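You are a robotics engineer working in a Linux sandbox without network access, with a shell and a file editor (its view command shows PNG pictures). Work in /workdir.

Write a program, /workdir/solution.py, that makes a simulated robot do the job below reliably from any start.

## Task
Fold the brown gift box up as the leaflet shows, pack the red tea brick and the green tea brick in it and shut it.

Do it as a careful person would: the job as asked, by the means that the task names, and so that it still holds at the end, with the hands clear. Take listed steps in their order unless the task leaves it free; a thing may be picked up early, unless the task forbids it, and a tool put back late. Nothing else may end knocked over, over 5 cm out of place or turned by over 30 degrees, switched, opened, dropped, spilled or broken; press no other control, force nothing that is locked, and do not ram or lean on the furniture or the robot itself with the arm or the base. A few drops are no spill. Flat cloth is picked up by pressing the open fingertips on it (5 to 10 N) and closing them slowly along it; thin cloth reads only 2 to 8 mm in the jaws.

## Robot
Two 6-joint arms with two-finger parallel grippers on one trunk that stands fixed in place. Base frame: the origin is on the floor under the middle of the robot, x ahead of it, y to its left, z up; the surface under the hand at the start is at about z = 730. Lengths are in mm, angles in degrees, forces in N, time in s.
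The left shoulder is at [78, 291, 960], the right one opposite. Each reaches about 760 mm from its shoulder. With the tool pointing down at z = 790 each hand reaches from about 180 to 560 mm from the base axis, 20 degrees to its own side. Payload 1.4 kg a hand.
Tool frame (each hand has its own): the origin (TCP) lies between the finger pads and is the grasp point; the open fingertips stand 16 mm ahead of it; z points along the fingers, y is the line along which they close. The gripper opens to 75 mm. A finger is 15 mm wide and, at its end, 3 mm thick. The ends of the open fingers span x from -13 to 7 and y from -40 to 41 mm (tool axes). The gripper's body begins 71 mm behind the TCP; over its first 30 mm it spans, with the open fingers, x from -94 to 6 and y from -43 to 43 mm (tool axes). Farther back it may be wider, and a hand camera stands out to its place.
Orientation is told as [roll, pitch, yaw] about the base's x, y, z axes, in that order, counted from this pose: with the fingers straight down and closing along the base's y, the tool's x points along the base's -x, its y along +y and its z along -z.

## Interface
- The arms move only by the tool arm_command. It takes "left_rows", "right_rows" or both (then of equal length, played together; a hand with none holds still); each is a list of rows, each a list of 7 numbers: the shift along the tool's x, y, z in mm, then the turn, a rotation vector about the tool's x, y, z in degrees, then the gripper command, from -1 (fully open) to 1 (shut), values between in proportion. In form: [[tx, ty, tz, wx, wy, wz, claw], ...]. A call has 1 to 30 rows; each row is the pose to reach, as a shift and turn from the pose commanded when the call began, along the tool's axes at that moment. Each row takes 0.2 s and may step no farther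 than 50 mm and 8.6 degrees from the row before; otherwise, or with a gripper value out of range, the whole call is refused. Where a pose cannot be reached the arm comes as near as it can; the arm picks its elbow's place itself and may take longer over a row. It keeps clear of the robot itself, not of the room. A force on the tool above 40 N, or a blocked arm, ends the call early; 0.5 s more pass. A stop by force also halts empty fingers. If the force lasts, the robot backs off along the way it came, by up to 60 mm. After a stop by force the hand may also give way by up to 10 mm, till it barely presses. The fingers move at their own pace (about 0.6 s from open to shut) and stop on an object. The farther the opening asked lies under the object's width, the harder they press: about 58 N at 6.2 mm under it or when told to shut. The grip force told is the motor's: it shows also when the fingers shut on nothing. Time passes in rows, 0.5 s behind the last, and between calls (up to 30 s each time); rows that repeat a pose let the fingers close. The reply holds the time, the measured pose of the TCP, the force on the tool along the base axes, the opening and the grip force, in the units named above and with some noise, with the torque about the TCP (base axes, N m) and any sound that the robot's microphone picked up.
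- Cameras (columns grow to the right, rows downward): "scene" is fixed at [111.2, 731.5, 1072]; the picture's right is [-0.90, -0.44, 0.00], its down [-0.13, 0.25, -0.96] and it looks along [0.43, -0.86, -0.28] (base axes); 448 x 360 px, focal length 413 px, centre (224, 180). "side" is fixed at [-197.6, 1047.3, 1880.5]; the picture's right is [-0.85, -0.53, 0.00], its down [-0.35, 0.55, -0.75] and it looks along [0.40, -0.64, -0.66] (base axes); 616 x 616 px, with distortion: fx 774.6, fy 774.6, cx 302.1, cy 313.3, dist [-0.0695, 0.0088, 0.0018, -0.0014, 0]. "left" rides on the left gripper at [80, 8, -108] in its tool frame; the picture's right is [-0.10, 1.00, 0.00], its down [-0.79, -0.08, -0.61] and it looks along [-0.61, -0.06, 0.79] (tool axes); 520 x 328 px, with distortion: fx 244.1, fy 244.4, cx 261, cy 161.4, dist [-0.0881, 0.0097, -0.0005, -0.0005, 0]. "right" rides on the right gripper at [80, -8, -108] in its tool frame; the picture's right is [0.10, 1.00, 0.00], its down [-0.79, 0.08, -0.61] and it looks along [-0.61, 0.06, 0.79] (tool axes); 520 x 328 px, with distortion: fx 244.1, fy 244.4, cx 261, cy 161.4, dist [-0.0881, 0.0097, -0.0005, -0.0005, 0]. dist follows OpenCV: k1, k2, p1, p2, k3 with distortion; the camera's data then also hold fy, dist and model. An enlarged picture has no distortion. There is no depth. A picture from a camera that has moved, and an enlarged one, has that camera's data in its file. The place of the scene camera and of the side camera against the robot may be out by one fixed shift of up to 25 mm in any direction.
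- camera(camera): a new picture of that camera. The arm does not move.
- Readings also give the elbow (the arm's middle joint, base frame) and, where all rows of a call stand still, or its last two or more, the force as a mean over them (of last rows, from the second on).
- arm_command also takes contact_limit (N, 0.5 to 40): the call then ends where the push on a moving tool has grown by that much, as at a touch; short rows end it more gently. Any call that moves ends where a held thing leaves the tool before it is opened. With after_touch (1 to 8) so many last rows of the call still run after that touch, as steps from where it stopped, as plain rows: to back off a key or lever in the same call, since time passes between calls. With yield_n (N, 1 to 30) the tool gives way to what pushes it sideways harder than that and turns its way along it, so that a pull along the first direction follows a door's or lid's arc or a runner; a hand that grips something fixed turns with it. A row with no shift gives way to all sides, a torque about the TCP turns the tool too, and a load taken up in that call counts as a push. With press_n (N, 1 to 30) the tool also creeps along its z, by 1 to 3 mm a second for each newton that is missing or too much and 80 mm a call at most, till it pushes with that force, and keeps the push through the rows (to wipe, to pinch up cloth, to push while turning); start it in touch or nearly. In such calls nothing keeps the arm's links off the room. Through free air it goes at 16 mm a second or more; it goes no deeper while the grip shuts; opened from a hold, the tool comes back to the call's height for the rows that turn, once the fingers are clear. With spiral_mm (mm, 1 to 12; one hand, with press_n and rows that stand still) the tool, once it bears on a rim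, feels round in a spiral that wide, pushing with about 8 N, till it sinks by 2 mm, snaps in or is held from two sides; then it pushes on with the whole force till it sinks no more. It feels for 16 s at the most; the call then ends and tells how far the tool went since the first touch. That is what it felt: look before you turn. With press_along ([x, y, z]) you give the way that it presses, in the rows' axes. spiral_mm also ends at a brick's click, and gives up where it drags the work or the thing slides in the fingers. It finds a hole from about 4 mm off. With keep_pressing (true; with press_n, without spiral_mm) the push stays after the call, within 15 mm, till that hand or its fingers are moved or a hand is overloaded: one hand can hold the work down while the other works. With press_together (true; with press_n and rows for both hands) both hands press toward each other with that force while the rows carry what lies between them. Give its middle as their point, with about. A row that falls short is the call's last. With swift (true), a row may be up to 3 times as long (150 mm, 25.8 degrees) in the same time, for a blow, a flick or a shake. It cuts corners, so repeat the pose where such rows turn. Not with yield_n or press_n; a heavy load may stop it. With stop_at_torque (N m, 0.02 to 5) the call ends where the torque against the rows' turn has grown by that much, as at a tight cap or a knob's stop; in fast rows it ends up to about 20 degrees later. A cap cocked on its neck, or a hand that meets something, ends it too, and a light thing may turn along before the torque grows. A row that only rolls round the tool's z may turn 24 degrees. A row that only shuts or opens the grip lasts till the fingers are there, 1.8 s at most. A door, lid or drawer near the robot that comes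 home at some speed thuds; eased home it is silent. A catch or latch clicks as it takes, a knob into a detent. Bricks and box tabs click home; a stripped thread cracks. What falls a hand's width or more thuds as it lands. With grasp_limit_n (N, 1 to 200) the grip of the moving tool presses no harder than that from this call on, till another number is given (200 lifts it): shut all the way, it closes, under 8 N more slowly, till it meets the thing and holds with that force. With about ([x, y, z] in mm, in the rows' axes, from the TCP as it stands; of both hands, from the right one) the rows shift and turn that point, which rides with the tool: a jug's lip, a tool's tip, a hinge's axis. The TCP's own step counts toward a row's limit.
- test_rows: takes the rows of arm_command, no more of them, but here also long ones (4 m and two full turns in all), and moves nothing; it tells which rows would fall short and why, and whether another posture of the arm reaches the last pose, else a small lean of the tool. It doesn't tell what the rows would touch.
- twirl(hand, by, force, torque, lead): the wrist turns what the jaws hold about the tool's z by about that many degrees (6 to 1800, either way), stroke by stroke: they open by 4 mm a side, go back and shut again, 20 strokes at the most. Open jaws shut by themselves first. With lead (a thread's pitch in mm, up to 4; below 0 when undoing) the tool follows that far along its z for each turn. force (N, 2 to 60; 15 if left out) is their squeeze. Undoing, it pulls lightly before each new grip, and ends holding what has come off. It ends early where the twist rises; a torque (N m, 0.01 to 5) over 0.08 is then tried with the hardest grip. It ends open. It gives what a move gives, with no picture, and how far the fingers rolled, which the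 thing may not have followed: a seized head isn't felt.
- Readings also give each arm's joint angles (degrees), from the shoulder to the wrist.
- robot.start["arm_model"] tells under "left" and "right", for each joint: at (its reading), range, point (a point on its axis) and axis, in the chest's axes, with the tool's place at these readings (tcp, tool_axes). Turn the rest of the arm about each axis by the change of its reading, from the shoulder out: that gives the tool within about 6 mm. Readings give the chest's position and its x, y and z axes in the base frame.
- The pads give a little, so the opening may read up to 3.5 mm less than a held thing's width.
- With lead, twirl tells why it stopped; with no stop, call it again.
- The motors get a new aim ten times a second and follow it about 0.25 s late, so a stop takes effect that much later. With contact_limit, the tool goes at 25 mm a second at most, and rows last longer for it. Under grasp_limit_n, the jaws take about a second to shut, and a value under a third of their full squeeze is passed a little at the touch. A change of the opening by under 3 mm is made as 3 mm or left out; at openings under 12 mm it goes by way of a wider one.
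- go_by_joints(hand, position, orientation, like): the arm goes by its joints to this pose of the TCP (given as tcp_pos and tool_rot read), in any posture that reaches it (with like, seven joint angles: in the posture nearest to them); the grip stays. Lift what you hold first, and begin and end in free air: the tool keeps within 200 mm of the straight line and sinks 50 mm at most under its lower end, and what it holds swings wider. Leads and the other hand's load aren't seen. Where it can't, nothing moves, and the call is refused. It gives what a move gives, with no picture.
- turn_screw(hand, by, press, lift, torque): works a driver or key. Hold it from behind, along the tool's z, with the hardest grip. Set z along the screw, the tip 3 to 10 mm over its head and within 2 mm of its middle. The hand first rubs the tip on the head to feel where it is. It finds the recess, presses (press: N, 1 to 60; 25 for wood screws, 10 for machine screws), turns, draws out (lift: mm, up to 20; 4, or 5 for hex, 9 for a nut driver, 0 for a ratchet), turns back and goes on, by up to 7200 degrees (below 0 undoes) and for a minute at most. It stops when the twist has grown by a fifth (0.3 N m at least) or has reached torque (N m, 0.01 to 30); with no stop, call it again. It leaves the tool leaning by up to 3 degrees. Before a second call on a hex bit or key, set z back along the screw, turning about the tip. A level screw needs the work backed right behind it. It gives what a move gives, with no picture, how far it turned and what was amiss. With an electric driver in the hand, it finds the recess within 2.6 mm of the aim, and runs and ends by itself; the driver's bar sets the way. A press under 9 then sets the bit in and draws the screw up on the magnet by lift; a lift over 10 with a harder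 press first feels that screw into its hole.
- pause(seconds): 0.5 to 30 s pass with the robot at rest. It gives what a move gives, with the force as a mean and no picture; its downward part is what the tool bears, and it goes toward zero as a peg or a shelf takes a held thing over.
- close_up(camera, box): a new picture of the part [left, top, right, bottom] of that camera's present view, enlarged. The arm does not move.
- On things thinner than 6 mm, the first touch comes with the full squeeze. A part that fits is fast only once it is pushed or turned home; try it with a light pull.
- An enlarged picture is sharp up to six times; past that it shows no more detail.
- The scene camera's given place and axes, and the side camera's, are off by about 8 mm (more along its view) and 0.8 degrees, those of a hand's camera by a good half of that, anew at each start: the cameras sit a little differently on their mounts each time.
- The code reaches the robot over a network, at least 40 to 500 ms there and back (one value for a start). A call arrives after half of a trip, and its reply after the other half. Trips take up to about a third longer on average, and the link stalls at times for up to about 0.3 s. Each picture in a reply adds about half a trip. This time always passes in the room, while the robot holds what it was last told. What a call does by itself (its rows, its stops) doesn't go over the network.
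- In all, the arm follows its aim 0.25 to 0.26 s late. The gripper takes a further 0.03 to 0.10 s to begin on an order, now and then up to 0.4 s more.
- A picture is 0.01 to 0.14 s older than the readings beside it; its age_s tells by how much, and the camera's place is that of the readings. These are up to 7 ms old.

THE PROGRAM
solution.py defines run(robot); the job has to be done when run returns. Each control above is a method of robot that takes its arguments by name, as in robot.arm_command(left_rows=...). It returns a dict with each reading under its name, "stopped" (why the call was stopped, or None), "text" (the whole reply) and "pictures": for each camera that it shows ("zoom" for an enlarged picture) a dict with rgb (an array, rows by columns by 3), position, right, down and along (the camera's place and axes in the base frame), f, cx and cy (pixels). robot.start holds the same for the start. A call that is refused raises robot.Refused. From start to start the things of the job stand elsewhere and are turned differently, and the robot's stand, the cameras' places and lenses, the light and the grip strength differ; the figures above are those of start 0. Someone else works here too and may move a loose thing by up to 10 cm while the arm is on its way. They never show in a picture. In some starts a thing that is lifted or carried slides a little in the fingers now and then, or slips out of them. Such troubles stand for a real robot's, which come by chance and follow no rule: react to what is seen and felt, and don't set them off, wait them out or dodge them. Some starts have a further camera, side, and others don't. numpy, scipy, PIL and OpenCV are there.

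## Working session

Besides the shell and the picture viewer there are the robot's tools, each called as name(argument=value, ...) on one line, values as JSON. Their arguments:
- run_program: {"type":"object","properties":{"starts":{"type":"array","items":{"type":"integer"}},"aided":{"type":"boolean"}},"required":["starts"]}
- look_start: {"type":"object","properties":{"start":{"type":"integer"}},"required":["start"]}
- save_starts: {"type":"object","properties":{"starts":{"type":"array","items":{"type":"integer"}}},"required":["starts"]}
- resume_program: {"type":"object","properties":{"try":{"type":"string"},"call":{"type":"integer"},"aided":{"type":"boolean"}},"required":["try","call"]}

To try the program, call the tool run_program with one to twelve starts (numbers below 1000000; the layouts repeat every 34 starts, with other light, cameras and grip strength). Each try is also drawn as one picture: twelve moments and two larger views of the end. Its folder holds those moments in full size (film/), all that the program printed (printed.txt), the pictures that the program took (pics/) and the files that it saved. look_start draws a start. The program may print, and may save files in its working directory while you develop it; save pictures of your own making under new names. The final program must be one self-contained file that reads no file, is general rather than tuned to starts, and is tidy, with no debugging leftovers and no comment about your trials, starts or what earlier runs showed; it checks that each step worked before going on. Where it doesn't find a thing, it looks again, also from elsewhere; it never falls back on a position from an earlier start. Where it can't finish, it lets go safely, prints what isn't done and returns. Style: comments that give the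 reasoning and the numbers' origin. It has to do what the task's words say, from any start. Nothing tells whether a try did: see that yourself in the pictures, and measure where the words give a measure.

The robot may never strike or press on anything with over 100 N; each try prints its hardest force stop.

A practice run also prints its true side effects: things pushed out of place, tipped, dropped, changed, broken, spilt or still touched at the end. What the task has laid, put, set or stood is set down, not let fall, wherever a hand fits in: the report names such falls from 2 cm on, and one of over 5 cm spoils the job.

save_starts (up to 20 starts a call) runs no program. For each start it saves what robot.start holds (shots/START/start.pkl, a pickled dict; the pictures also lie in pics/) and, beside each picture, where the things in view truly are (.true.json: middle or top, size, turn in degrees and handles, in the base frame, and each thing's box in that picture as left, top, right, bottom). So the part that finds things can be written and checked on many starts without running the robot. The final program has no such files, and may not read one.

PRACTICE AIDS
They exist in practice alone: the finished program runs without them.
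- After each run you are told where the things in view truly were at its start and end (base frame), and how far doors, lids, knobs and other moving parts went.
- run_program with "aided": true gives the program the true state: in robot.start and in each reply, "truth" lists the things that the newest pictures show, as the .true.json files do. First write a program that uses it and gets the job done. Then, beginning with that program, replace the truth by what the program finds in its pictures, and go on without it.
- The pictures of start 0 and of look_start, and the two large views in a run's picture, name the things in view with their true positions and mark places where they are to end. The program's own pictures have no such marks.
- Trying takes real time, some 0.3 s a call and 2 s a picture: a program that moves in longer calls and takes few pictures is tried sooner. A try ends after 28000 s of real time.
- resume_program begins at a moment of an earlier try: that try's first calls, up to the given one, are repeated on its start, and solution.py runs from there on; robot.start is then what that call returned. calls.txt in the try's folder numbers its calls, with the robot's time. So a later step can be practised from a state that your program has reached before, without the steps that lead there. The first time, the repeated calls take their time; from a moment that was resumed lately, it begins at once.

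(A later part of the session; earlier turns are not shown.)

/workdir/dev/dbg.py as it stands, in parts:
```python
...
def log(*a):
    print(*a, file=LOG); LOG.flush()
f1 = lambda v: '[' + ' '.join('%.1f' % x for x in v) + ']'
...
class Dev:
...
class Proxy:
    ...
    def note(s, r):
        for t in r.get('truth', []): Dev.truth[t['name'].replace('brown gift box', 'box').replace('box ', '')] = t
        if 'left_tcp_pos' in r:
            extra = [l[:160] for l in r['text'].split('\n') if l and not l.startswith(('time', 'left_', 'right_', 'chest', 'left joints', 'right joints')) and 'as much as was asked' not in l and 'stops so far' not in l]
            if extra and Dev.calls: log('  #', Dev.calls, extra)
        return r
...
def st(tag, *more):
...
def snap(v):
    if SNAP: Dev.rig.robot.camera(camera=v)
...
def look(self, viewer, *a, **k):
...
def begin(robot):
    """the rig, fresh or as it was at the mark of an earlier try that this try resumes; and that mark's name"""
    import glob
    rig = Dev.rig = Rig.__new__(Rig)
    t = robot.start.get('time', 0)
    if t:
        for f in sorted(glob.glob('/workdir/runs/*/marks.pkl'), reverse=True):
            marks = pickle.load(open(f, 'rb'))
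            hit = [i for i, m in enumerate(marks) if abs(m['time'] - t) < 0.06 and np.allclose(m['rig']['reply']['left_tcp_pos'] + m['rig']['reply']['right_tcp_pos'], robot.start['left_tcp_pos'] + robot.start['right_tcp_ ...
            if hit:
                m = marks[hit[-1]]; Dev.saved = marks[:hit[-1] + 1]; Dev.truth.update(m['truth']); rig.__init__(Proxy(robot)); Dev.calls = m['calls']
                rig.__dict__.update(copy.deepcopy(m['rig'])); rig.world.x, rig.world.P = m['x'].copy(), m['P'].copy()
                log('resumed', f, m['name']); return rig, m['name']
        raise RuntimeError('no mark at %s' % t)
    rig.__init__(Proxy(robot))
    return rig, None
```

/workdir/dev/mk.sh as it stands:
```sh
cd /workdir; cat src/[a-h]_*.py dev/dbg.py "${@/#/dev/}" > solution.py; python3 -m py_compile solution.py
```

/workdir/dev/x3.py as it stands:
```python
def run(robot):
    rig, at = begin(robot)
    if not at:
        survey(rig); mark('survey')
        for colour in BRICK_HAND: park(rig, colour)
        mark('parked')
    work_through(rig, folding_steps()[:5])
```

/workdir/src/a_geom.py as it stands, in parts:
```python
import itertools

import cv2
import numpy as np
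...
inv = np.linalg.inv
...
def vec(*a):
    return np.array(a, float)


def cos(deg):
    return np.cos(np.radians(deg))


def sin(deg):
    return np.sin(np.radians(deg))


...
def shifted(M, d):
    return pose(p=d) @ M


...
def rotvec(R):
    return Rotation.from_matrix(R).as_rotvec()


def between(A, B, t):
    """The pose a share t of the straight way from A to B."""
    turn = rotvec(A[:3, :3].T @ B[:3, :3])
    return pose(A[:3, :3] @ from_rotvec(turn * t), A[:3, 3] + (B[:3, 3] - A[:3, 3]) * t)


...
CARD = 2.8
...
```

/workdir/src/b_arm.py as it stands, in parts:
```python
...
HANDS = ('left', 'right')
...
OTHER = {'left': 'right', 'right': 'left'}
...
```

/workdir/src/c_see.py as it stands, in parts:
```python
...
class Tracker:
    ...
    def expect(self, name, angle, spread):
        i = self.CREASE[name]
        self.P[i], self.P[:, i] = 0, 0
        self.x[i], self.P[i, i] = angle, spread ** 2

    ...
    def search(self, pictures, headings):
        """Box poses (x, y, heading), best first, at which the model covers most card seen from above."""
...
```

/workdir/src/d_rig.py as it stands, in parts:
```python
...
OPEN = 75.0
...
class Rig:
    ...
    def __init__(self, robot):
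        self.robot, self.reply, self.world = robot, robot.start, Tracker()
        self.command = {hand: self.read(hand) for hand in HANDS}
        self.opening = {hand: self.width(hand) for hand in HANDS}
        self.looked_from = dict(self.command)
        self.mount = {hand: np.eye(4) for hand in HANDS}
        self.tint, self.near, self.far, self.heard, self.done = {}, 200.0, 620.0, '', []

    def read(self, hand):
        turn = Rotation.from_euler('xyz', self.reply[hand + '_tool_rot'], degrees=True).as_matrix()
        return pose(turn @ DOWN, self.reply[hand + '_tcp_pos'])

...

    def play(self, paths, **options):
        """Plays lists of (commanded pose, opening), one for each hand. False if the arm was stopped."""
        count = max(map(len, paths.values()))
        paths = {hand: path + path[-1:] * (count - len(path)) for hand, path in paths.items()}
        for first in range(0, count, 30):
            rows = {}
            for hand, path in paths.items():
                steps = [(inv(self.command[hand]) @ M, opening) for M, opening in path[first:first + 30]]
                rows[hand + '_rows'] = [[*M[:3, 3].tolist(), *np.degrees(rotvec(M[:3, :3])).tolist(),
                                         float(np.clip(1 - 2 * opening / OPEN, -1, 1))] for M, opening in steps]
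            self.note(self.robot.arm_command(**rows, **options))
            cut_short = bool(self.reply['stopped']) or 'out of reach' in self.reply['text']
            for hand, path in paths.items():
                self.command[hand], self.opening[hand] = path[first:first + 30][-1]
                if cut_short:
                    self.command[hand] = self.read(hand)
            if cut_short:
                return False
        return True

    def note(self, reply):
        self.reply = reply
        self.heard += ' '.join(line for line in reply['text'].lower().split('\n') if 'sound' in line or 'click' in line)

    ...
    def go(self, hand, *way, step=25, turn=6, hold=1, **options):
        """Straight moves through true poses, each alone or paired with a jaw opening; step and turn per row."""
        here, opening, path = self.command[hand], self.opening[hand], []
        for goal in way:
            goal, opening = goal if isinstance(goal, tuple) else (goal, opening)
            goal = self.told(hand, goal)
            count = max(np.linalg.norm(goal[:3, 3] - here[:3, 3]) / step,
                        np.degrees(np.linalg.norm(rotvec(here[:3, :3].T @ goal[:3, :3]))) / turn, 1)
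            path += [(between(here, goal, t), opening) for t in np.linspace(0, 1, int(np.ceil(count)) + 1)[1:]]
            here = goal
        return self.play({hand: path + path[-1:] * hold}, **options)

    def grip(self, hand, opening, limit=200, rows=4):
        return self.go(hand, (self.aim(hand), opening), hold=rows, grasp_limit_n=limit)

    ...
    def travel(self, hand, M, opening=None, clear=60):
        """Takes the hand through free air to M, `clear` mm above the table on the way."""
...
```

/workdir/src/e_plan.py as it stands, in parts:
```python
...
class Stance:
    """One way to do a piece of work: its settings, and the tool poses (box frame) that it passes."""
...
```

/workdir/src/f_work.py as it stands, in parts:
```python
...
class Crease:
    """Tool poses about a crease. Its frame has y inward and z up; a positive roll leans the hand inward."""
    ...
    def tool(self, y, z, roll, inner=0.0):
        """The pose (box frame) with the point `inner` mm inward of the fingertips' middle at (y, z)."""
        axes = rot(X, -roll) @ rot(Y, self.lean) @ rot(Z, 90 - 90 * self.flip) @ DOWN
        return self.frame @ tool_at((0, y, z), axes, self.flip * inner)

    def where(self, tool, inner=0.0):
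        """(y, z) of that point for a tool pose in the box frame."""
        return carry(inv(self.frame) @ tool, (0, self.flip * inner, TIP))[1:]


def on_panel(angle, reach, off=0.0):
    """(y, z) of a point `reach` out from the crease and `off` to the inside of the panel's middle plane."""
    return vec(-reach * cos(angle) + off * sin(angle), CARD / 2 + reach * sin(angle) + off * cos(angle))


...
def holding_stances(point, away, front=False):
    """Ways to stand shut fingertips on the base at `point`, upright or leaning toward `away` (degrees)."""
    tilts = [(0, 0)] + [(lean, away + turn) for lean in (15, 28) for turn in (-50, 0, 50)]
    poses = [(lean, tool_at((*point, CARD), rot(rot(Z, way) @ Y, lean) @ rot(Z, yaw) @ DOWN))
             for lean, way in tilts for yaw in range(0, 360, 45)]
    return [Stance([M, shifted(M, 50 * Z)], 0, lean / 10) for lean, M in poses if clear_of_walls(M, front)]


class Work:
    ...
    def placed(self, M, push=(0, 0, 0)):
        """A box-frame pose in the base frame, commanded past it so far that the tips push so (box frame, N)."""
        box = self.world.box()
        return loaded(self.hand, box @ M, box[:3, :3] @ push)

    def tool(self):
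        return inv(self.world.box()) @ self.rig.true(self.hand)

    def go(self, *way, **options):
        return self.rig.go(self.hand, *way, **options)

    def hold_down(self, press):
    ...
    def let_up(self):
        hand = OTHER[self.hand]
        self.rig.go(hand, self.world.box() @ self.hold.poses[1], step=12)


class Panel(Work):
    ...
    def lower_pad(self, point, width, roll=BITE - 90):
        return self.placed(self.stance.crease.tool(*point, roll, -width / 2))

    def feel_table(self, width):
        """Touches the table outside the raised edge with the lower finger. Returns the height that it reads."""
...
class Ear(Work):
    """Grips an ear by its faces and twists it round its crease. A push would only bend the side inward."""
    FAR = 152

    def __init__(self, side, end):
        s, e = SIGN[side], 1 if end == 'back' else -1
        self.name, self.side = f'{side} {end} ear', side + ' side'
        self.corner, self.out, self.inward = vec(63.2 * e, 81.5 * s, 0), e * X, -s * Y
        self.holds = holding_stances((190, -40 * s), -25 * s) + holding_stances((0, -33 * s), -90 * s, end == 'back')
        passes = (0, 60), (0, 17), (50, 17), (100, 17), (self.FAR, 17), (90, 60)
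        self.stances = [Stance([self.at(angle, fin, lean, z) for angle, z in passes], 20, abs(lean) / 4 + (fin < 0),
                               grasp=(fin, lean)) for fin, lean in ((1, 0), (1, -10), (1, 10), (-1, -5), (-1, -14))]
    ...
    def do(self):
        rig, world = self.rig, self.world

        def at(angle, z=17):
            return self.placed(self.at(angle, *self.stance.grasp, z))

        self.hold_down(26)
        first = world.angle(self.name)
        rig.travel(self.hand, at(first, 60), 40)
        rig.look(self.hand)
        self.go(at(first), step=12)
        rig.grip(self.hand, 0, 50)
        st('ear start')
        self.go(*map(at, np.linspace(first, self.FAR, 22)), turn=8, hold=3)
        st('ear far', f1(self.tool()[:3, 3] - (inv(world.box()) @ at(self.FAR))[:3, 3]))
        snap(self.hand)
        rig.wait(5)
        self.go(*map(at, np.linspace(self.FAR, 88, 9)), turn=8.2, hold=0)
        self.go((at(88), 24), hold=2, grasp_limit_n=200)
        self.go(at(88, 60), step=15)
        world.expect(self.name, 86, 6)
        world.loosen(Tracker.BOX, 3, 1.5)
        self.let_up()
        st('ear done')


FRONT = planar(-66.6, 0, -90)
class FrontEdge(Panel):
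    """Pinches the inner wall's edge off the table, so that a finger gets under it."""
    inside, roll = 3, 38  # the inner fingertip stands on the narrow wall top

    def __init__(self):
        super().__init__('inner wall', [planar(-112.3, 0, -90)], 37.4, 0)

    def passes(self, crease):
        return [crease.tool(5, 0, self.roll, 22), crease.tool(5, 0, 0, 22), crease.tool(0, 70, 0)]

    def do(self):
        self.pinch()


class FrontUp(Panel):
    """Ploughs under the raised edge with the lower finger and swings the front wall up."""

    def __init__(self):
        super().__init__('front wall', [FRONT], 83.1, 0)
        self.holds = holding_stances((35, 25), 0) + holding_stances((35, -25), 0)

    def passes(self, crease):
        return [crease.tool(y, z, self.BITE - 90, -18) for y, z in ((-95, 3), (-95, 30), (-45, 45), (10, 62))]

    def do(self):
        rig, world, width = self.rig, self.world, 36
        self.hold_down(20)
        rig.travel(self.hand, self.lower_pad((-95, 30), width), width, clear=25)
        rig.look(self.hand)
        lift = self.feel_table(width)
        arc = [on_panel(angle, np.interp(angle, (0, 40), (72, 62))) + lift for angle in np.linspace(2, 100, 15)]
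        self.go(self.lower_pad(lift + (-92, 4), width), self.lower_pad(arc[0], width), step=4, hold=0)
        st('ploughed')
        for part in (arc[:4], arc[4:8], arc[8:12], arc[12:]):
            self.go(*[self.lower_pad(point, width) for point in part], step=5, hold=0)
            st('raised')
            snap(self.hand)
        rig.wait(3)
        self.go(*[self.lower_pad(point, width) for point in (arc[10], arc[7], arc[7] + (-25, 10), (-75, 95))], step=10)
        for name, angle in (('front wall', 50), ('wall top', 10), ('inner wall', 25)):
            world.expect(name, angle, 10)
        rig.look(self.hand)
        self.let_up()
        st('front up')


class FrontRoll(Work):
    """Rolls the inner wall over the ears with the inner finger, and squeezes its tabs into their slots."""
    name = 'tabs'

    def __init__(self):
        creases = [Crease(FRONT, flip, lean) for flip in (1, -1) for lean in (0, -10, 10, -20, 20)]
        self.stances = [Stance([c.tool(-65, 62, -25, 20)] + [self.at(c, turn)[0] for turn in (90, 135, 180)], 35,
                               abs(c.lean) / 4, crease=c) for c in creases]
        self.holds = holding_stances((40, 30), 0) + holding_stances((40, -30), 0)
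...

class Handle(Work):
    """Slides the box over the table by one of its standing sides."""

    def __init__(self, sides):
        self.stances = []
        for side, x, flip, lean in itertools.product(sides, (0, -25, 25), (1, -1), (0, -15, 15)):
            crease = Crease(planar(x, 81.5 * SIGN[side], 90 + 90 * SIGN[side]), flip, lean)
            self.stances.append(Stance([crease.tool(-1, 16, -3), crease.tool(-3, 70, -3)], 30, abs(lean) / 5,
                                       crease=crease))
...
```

View /tmp/m.png

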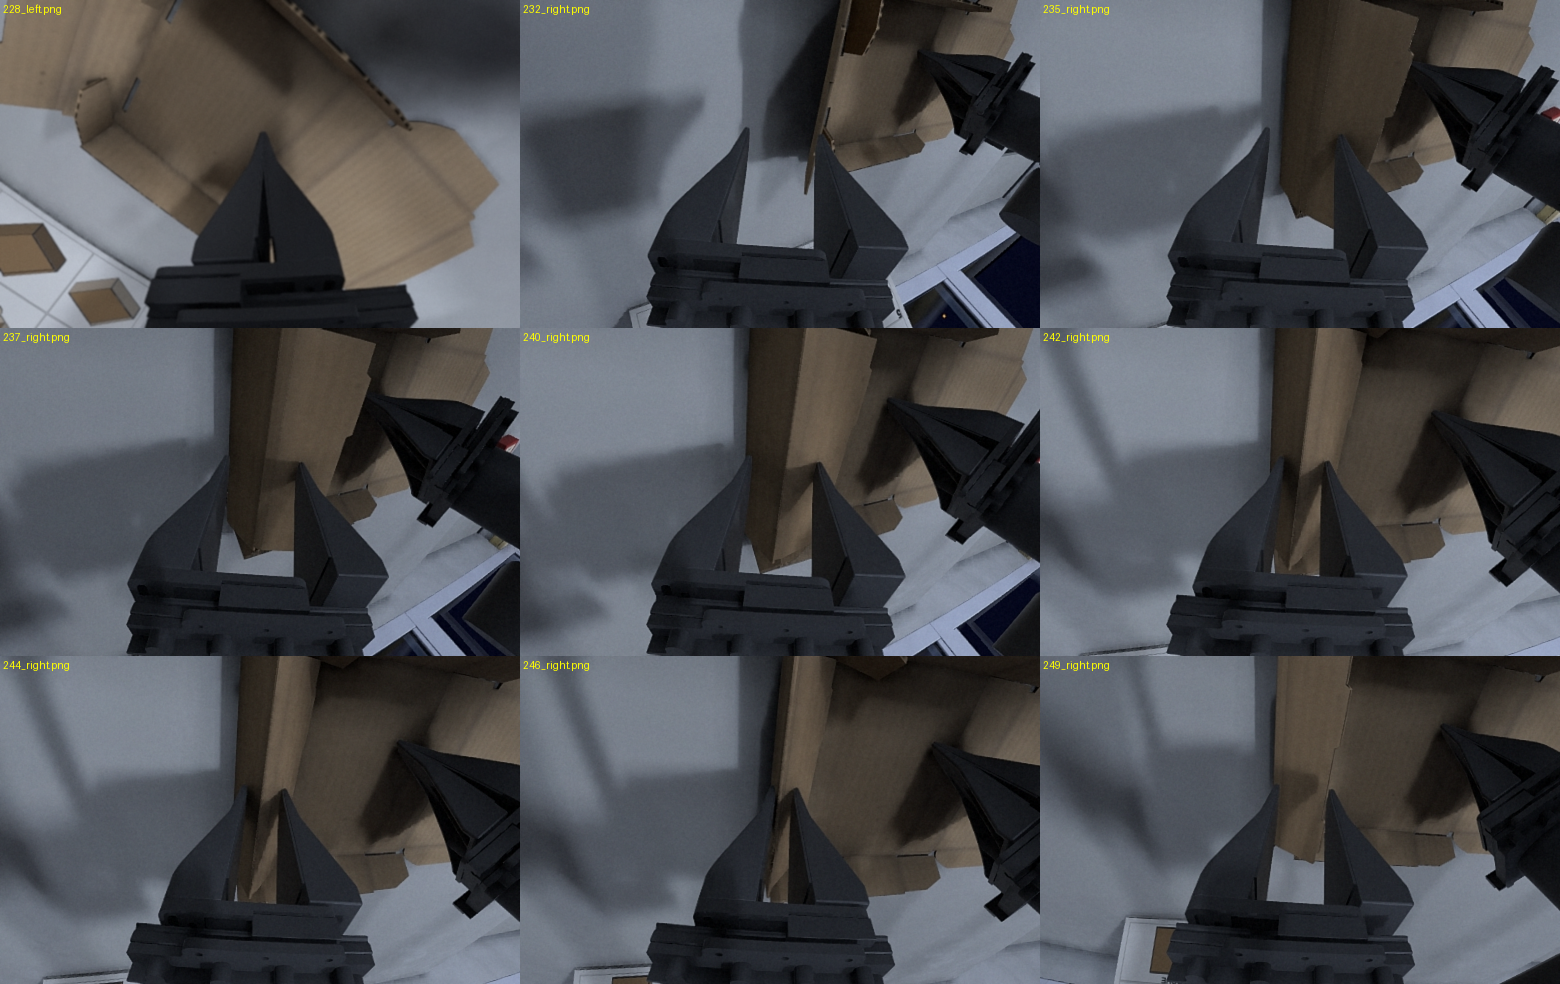

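```bash
cd /workdir
python3 - <<'E'
s=open('src/f_work.py').read()
a=s.index('class FrontUp(Panel):'); b=s.index('class Handle(Work):')
s=s[:a]+'''class FrontUp(Panel):
    """Ploughs under the raised edge, grips the inner wall, bends the top crease, and lifts the front wall.

    The top is bent first because the front wall has no stop: pushed past upright it drives the ears away.
    """
    WIDTH = 26

    def __init__(self):
        super().__init__('front wall', [FRONT], 83.1, 0)
        self.holds = holding_stances((30, 25), 0) + holding_stances((30, -25), 0)

    @staticmethod
    def gripped(crease, wall, inner):
        """The pose that holds the inner wall at `inner` degrees from flat with the front wall at `wall`."""
        return crease.tool(*(on_panel(wall, 39) + on_panel(inner, 29) - on_panel(0, 0)), inner - 90)

    def passes(self, crease):
        return [crease.tool(-95, z, self.BITE - 90, -self.WIDTH / 2) for z in (3, 30)] + [
            self.gripped(crease, *angles) for angles in ((12, 122), (65, 105))] + [crease.tool(-25, 95, 5)]

    def do(self):
        rig, world, width, crease = self.rig, self.world, self.WIDTH, self.stance.crease

        def held(*angles):
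            return shifted(self.placed(self.gripped(crease, *angles)), lift[1] * Z)

        self.hold_down(22)
        rig.travel(self.hand, self.lower_pad((-95, 30), width), width, clear=25)
        rig.look(self.hand)
        lift = self.feel_table(width)
        arc = [self.lower_pad(on_panel(angle, reach) + lift, width) for angle, reach in ((0.5, 92), (0.5, 74), (8, 68))]
        self.go(*arc, step=4, hold=0)
        st('ploughed')
        point = on_panel(28, 39) + on_panel(self.BITE, 29, -3) - on_panel(0, 0) + lift
        self.go(self.lower_pad(point, width), (self.lower_pad(point, 16), 16), (self.lower_pad(point, 6), 6), step=4)
        st('raised')
        rig.grip(self.hand, 0, 45, rows=3)
        st('bit')
        snap(self.hand)
        self.go(*itertools.starmap(held, np.linspace((28, self.BITE), (12, 122), 8)), step=5, turn=5, hold=15)
        st('bent')
        self.go(*itertools.starmap(held, np.linspace((12, 122), (65, 105), 6)), step=5, turn=5, hold=10)
        st('lifted')
        snap(self.hand)
        self.go(held(50, 103), held(38, 100), step=5, hold=0)
        self.go((held(38, 100), 30), hold=2, grasp_limit_n=200)
        self.go(self.placed(crease.tool(-25, 95, 5)), step=12)
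        for name, angle in (('front wall', 36), ('wall top', 30), ('inner wall', 30)):
            world.expect(name, angle, 10)
        rig.look(self.hand)
        self.let_up()
        st('front up')


class FrontRoll(Work):
    """The outer finger stands the front wall up; the inner one rolls the inner wall over the ears and home."""
    name = 'tabs'

    def __init__(self):
        creases = [Crease(FRONT, flip, lean) for flip in (1, -1) for lean in (0, -10, 10, -20, 20)]
        self.stances = [Stance([self.at(c, 62, -85, 30)[0], self.at(c, 62, -85)[0]]
                               + [self.at(c, turn)[0] for turn in (62, 120, 170)] + [c.tool(0, 75, 0)], 35,
                               abs(c.lean) / 4, crease=c) for c in creases]
        self.holds = holding_stances((35, 30), 0) + holding_stances((35, -30), 0)

    @staticmethod
    def at(crease, turn, *shift):
        """Pose and opening with the inner wall turned so far from straight up and the front wall nearly upright."""
        short = np.interp(turn, (120, 170), (4, 0))  # how far the wall's top stays short of upright
        inner = vec(-short, 40.4) + 6.7 * vec(sin(min(turn, 90)), cos(min(turn, 90))) + 26 * vec(sin(turn), cos(turn))
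        inner += CARD / 2 * vec(-cos(turn), sin(turn))
        z = np.interp(turn, (62, 90, 135, 170), (29, 27, 20, 15))
        outer = vec(-CARD / 2 - short * z / 40, z)
        middle, (dy, dz) = (inner + outer) / 2 + np.r_[shift, 0, 0][:2], inner - outer
        return crease.tool(*middle, -np.degrees(np.arctan2(dz, dy))), np.hypot(dy, dz)

    def do(self):
        rig, world, crease = self.rig, self.world, self.stance.crease

        def at(turn, *shift):
            M, width = self.at(crease, turn, *shift)
            return self.placed(M, -np.interp(turn, (62, 100, 170), (0, 8, 5)) * Z), width

        self.hold_down(22)
        rig.travel(self.hand, *at(62, -85, 30))
        rig.look(self.hand)
        self.go(at(62, -85), at(62, -40), step=10, hold=0)
        st('pushed')
        self.go(at(62), step=5, hold=0)
        for first in (62, 84, 106, 128, 150):
            st(f'turn{first}', f1(crease.where(self.tool(), rig.width(self.hand) / 2)), f1(crease.where(self.tool(), -rig.width(self.hand) / 2)))
            snap(self.hand)
            self.go(*map(at, np.linspace(first + 4, first + 22, 5)), step=4, turn=3, hold=0, loose=True)
        st('down')
        rig.grip(self.hand, 0)
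        st('squeezed')
        snap(self.hand)
        rig.grip(self.hand, 30)
        self.go(self.placed(crease.tool(3, 75, 0)), step=12)
        for name in ('front wall', 'wall top', 'inner wall'):
            world.expect(name, 90, 3)
        rig.look(self.hand)
        self.let_up()
        st('rolled')


'''+s[b:]
s=s.replace("inside, roll = 3, 38  # the inner fingertip stands on the narrow wall top","inside, roll = 3, 30  # the inner fingertip stands on the narrow wall top; more roll would hit the ears")
s=s.replace("    FAR = 152\n","    FAR = 140\n").replace("np.linspace(self.FAR, 88, 9)","np.linspace(self.FAR, 80, 9)").replace("(at(88), 24)","(at(80), 24)").replace("at(88, 60)","at(80, 60)").replace("self.name, 86, 6","self.name, 80, 6")
open('src/f_work.py','w').write(s)

s=open('src/d_rig.py').read()
a=s.index('    def play(self'); b=s.index('    def note(self')
s=s[:a]+'''    def play(self, hand, path, loose=False, **options):
        """Plays a list of (pose to command, opening). Returns False if the arm was stopped.

        With `loose` the hand holds nothing, so it goes on where the robot thinks that it has lost something.
        """
        other = OTHER[hand]
        while path:
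            part = {hand: path[:30]}
            if self.wanted[other] is not self.command[other]:  # a stop has taken the other hand's press away
                part[other] = [(between(self.command[other], self.wanted[other], min(1, (i + 1) / 4)),
                                self.opening[other]) for i in range(max(4, len(part[hand])))]
                part[hand] += part[hand][-1:] * (4 - len(part[hand]))
            rows = {arm + '_rows': [self._row(arm, *step) for step in steps] for arm, steps in part.items()}
            self.note(self.robot.arm_command(**rows, **options))
            why = str(self.reply['stopped'] or '') + self.reply['text']
            if self.reply['stopped'] or 'out of reach' in why:
                row = re.search(r'stopped in row (\\d+)', why)
                done = min(int(row.group(1)) if row else 1, len(path))
                self.command = {arm: self.read(arm) for arm in HANDS}
                self.wanted[hand], self.opening[hand] = self.command[hand], path[done - 1][1]
                if not (loose and 'left the tool' in why):
                    return False
                ahead = path[min(done, len(path) - 1)]
                path = [(between(self.command[hand], ahead[0], 0.5), ahead[1]), ahead] + path[done + 1:]
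            else:
                self.command[hand], self.opening[hand] = part[hand][-1]
                self.command[other], self.wanted[hand] = self.wanted[other], self.command[hand]
                path = path[30:]
        return True

    def _row(self, hand, M, opening):
        M = inv(self.command[hand]) @ M
        claw = float(np.clip(1 - 2 * opening / OPEN, -1, 1))
        return [*M[:3, 3].tolist(), *np.degrees(rotvec(M[:3, :3])).tolist(), claw]

'''+s[b:]
s=s.replace("return self.play({hand: path + path[-1:] * hold}, **options)","return self.play(hand, path + path[-1:] * hold, **options)")
s=s.replace("self.looked_from = dict(self.command)","self.wanted, self.looked_from = dict(self.command), dict(self.command)")
open('src/d_rig.py','w').write(s)
s=open('src/a_geom.py').read().replace("import itertools\n","import itertools\nimport re\n")
open('src/a_geom.py','w').write(s)
s=open('dev/dbg.py').read()
s=s.replace("rig.world.x, rig.world.P = m['x'].copy(), m['P'].copy()","rig.world.x, rig.world.P = m['x'].copy(), m['P'].copy(); rig.wanted = dict(rig.command); Dev.shown.clear()")
open('dev/dbg.py','w').write(s)
E
cat > dev/show.sh <<'E'
#!/bin/bash
# last run's log, without the good looks
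cd /workdir; n=$(ls runs | sort -V | tail -1 | cut -d_ -f1); for d in runs/${1:-$n}_*; do echo "--- $d"; grep -v -e '^  look.*met0\.[789]' -e '^== mark' -e '^cal' -e '^land' -e '^  brick' $d/log.txt | sed 's/ w0.0 g[0-9]*//' | cut -c1-140; grep -A12 Traceback $d/printed.txt | tail -6; done
E
bash dev/mk.sh x3.py
```

```text
(no output)
```

resume_program(try="024_start5", call=148, aided=true)

```text
start 5: the program ran to its end; ended at 439 s after 60 calls; force stops 0; side effects: gift box front is still touched; gift box inner is still touched; picture: runs/026_start5/film.png
truly, at the start (base frame, mm): brown gift box middle [352.0, -46.0, 731.0], turned -94.0 degrees; red tea brick middle [380.0, 186.0, 741.0], turned -176.0 degrees; brown gift box inside top [354.0, -46.0, 733.0], turned -94.0 degrees; green tea brick middle [411.0, -259.0, 741.0], turned -85.0 degrees; brown gift box right front ear middle [258.0, -141.0, 731.0], turned to -0.0 degrees (shut 90.0, open 0.0); brown gift box right side middle [345.0, -147.0, 731.0], turned to 0.0 degrees (shut 90.0, open 0.0); brown gift box front wall middle [266.0, -40.0, 731.0], turned to -0.0 degrees (shut 90.0, open 0.0); brown gift box wall top middle [243.0, -39.0, 731.0], turned to -0.0 degrees (shut 90.0, open 0.0); brown gift box right back ear middle [430.0, -153.0, 731.0], turned to 0.0 degrees (shut 90.0, open 0.0); brown gift box inner wall middle [221.0, -37.0, 731.0], turned to 0.0 degrees (shut 90.0, open 0.0); brown gift box back wall middle [438.0, -52.0, 731.0], turned to -0.0 degrees (shut 90.0, open 0.0); brown gift box right lid wing middle [515.0, -149.0, 731.0], turned to 0.0 degrees (shut 90.0, open 0.0); brown gift box left front ear middle [272.0, 61.0, 731.0],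 turned to -0.0 degrees (shut 90.0, open 0.0); brown gift box left side middle [359.0, 55.0, 731.0], turned to 0.0 degrees (shut 90.0, open 0.0); brown gift box lid middle [519.0, -58.0, 731.0], turned to 0.0 degrees (shut 90.0, open 0.0); brown gift box left back ear middle [444.0, 48.0, 731.0], turned to 0.0 degrees (shut 90.0, open 0.0)
truly, at the end (base frame, mm): brown gift box middle [377.0, -68.0, 780.0], turned 8.0 degrees; red tea brick middle [398.0, 428.0, 741.0], turned -70.0 degrees; brown gift box inside top [377.0, -66.0, 781.0], turned 8.0 degrees; green tea brick middle [395.0, -432.0, 741.0], turned -111.0 degrees; brown gift box inner wall middle [383.0, -119.0, 816.0], turned to 126.4 degrees (shut 90.0, open 0.0); brown gift box front wall middle [386.0, -134.0, 804.0], turned to 87.0 degrees (shut 90.0, open 0.0); brown gift box wall top middle [385.0, -133.0, 827.0], turned to 8.6 degrees (shut 90.0, open 0.0); brown gift box back wall middle [365.0, 17.0, 774.0], turned to -1.0 degrees (shut 90.0, open 0.0); brown gift box left back ear middle [283.0, 6.0, 790.0], turned to -0.6 degrees (shut 90.0, open 0.0); brown gift box right front ear middle [443.0, -121.0, 807.0], turned to 89.2 degrees (shut 90.0, open 0.0); brown gift box left front ear middle [328.0, -138.0, 802.0], turned to 89.2 degrees (shut 90.0, open 0.0); brown gift box left side middle [295.0, -79.0, 795.0], turned to 87.2 degrees (shut 90.0, open 0.0); brown gift box right side middle [458.0, -55.0, 803.0], turned to 87.1 degrees (shut 90.0, open 0.0); brown gift box right back ear middle [446.0, 29.0, 798.0], turned to -0.9 degrees (shut 90.0, open 0.0); brown gift box lid middle [354.0, 97.0, 766.0], turned to -1.1 degrees (shut 90.0, open 0.0); brown gift box left lid wing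 middle [263.0, 86.0, 762.0], turned to 1.4 degrees (shut 90.0, open 0.0)
truly, parts that move: brown gift box right front ear turns from 90 (shut) to 0 (open) degrees: -0 at the start, -0 to 100.8 on the way, 89.2 at the end; brown gift box right side turns from 90 (shut) to 0 (open) degrees: 0 at the start, 0 to 87.1 on the way, 87.1 at the end; brown gift box front wall turns from 90 (shut) to 0 (open) degrees: -0 at the start, -0.3 to 93.2 on the way, 87 at the end; brown gift box wall top turns from 90 (shut) to 0 (open) degrees: -0 at the start, -0.9 to 21.7 on the way, 8.6 at the end; brown gift box right back ear turns from 90 (shut) to 0 (open) degrees: 0 at the start, -1 to 0 on the way, -0.9 at the end; brown gift box inner wall turns from 90 (shut) to 0 (open) degrees: 0 at the start, -0.1 to 126.4 on the way, 126.4 at the end; brown gift box back wall turns from 90 (shut) to 0 (open) degrees: -0 at the start, -1 to 3.3 on the way, -1 at the end; brown gift box right lid wing turns from 90 (shut) to 0 (open) degrees: 0 at the start, 0 to 0.2 on the way, 0.2 at the end
```

```bash
cd /workdir; bash dev/show.sh
```

```text
--- runs/026_start5
resumed /workdir/runs/025_start5/marks.pkl left front ear
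WORK inner wall right 15
rolled c158 t345 r:F[-2 -1 25] w40.8 g12 B[371 -55]100 RFE=74 RS=74 WT=6 RBE=-1 IW=9 LFE=88 LS=80 [5.9 2.8]
pinch top c159 t349 r:F[-1 0 22] w33.7 g10 B[372 -55]100 RFE=79 RS=79 WT=6 IW=28 [0.2 2.9]
pinched c161 t352 r:F[-0 -2 -1] w52.0 g0 B[372 -54]100 RFE=74 RS=80 WT=-1 IW=9 True
WORK front wall right 6
hold c166 t365 l:F[9 4 25] B[373 -55]100
table c170 t371 l:F[6 1 21] r:F[-2 0 10] w25.8 g0 B[373 -57]100 [-95.0 5.0]
ploughed c171 t373 l:F[7 3 22] r:F[-5 -1 -0] w26.5 g2 B[374 -57]100 FW=1 WT=2 IW=12
raised c172 t377 l:F[6 1 20] r:F[-2 1 -0] w5.4 g1 B[374 -57]100 FW=22 WT=10 IW=22
bit c173 t378 l:F[6 2 20] r:F[-2 -0 0] w2.0 g51 B[374 -57]100 WT=11 IW=24
bent c175 t385 l:F[5 1 18] r:F[-3 4 1] w2.0 g51 B[375 -58]100 FW=24 WT=16 IW=83
lifted c176 t390 l:F[3 1 15] r:F[-1 -1 -3] w2.0 g51 B[374 -60]99 RFE=79 RS=76 FW=58 WT=7 IW=42
front up c182 t397 l:F[1 -0 -1] r:F[1 -0 -1] w29.9 g0 B[370 -55]98 RFE=74 FW=29 WT=5 IW=45
WORK tabs right 12
hold c188 t413 l:F[5 0 23] B[370 -56]98
pushed c191 t418 l:F[6 0 23] r:F[-4 -2 2] w39.8 g0 B[370 -56]98 RFE=78 RS=74 FW=58 WT=9 IW=59
turn62 c192 t420 l:F[5 1 23] r:F[-3 -1 2] w39.8 g0 B[370 -56]98 RFE=101 FW=93 WT=12 IW=68 LFE=109 [21.7 57.3] [-6.9 29.6]
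turn84 c194 t423 l:F[6 0 23] r:F[-5 -3 10] w37.1 g1 B[370 -56]98 RFE=99 WT=14 IW=77 LFE=106 LS=80 [28.7 51.0] [-3.3 32.2]
turn106 c196 t424 l:F[5 -0 22] r:F[-8 -2 22] w34.0 g0 B[370 -56]98 RFE=100 RS=75 WT=16 IW=79 [30.4 46.9] [-1.5 35.1]
turn128 c198 t427 l:F[6 1 23] r:F[-6 -3 27] w28.2 g1 B[370 -56]98 RFE=97 RS=77 FW=92 WT=14 IW=89 LFE=99 [28.7 41.6] [1.1 35.9]
turn150 c200 t429 l:F[6 -0 24] r:F[-1 -4 26] w22.8 g17 B[370 -56]98 RFE=90 RS=80 FW=90 WT=13 IW=113 LFE=90 LS=81 [23.0 33.4] [0.3 32.0]
down c202 t430 l:F[5 -0 22] r:F[-1 -6 28] w19.0 g38 B[370 -56]98 RFE=90 RS=82 WT=17 IW=118 LFE=90 LS=82
squeezed c203 t432 l:F[5 0 23] r:F[-1 -5 29] w16.0 g40 B[370 -56]98 RS=83 WT=22 IW=121 LS=83
  look right c207 met0.65 box[368.6 -44.9 100.7] err[-0.1 23.1 -2.4 -2.3 1.4 2.5]
  # 208 ['stopped in row 7 (right hand): the held thing left the tool; the commanded pose is now the measured one']
rolled c208 t439 l:F[0 1 -1] r:F[0 -1 -1] w29.2 g9 B[378 -68]98 tilt5 RS=87 FW=87 WT=9 IW=126 BW=-1 LS=87 LID=-1 LLW=1
```

```bash
cd /workdir; ls; wc -l src/*.py dev/*.py
```

```text
__pycache__
dev
pics
runs
shots
solution.py
src
start0
   135 src/a_geom.py
   107 src/b_arm.py
   363 src/c_see.py
   201 src/d_rig.py
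    99 src/e_plan.py
   428 src/f_work.py
    59 src/g_pack.py
    59 src/h_job.py
    78 dev/dbg.py
    21 dev/e1.py
    17 dev/e10.py
    20 dev/e2.py
    20 dev/e3.py
    19 dev/e4.py
    20 dev/e5.py
    38 dev/e6.py
    64 dev/e7.py
    16 dev/e8.py
    23 dev/e9.py
    71 dev/f1.py
    31 dev/kin.py
    87 dev/lib0.py
   108 dev/lib1.py
    30 dev/model.py
    15 dev/mont.py
    18 dev/off.py
     8 dev/reach.py
    28 dev/tips.py
    76 dev/vis0.py
    11 dev/x1.py
    22 dev/x2.py
     7 dev/x3.py
  2299 total
```

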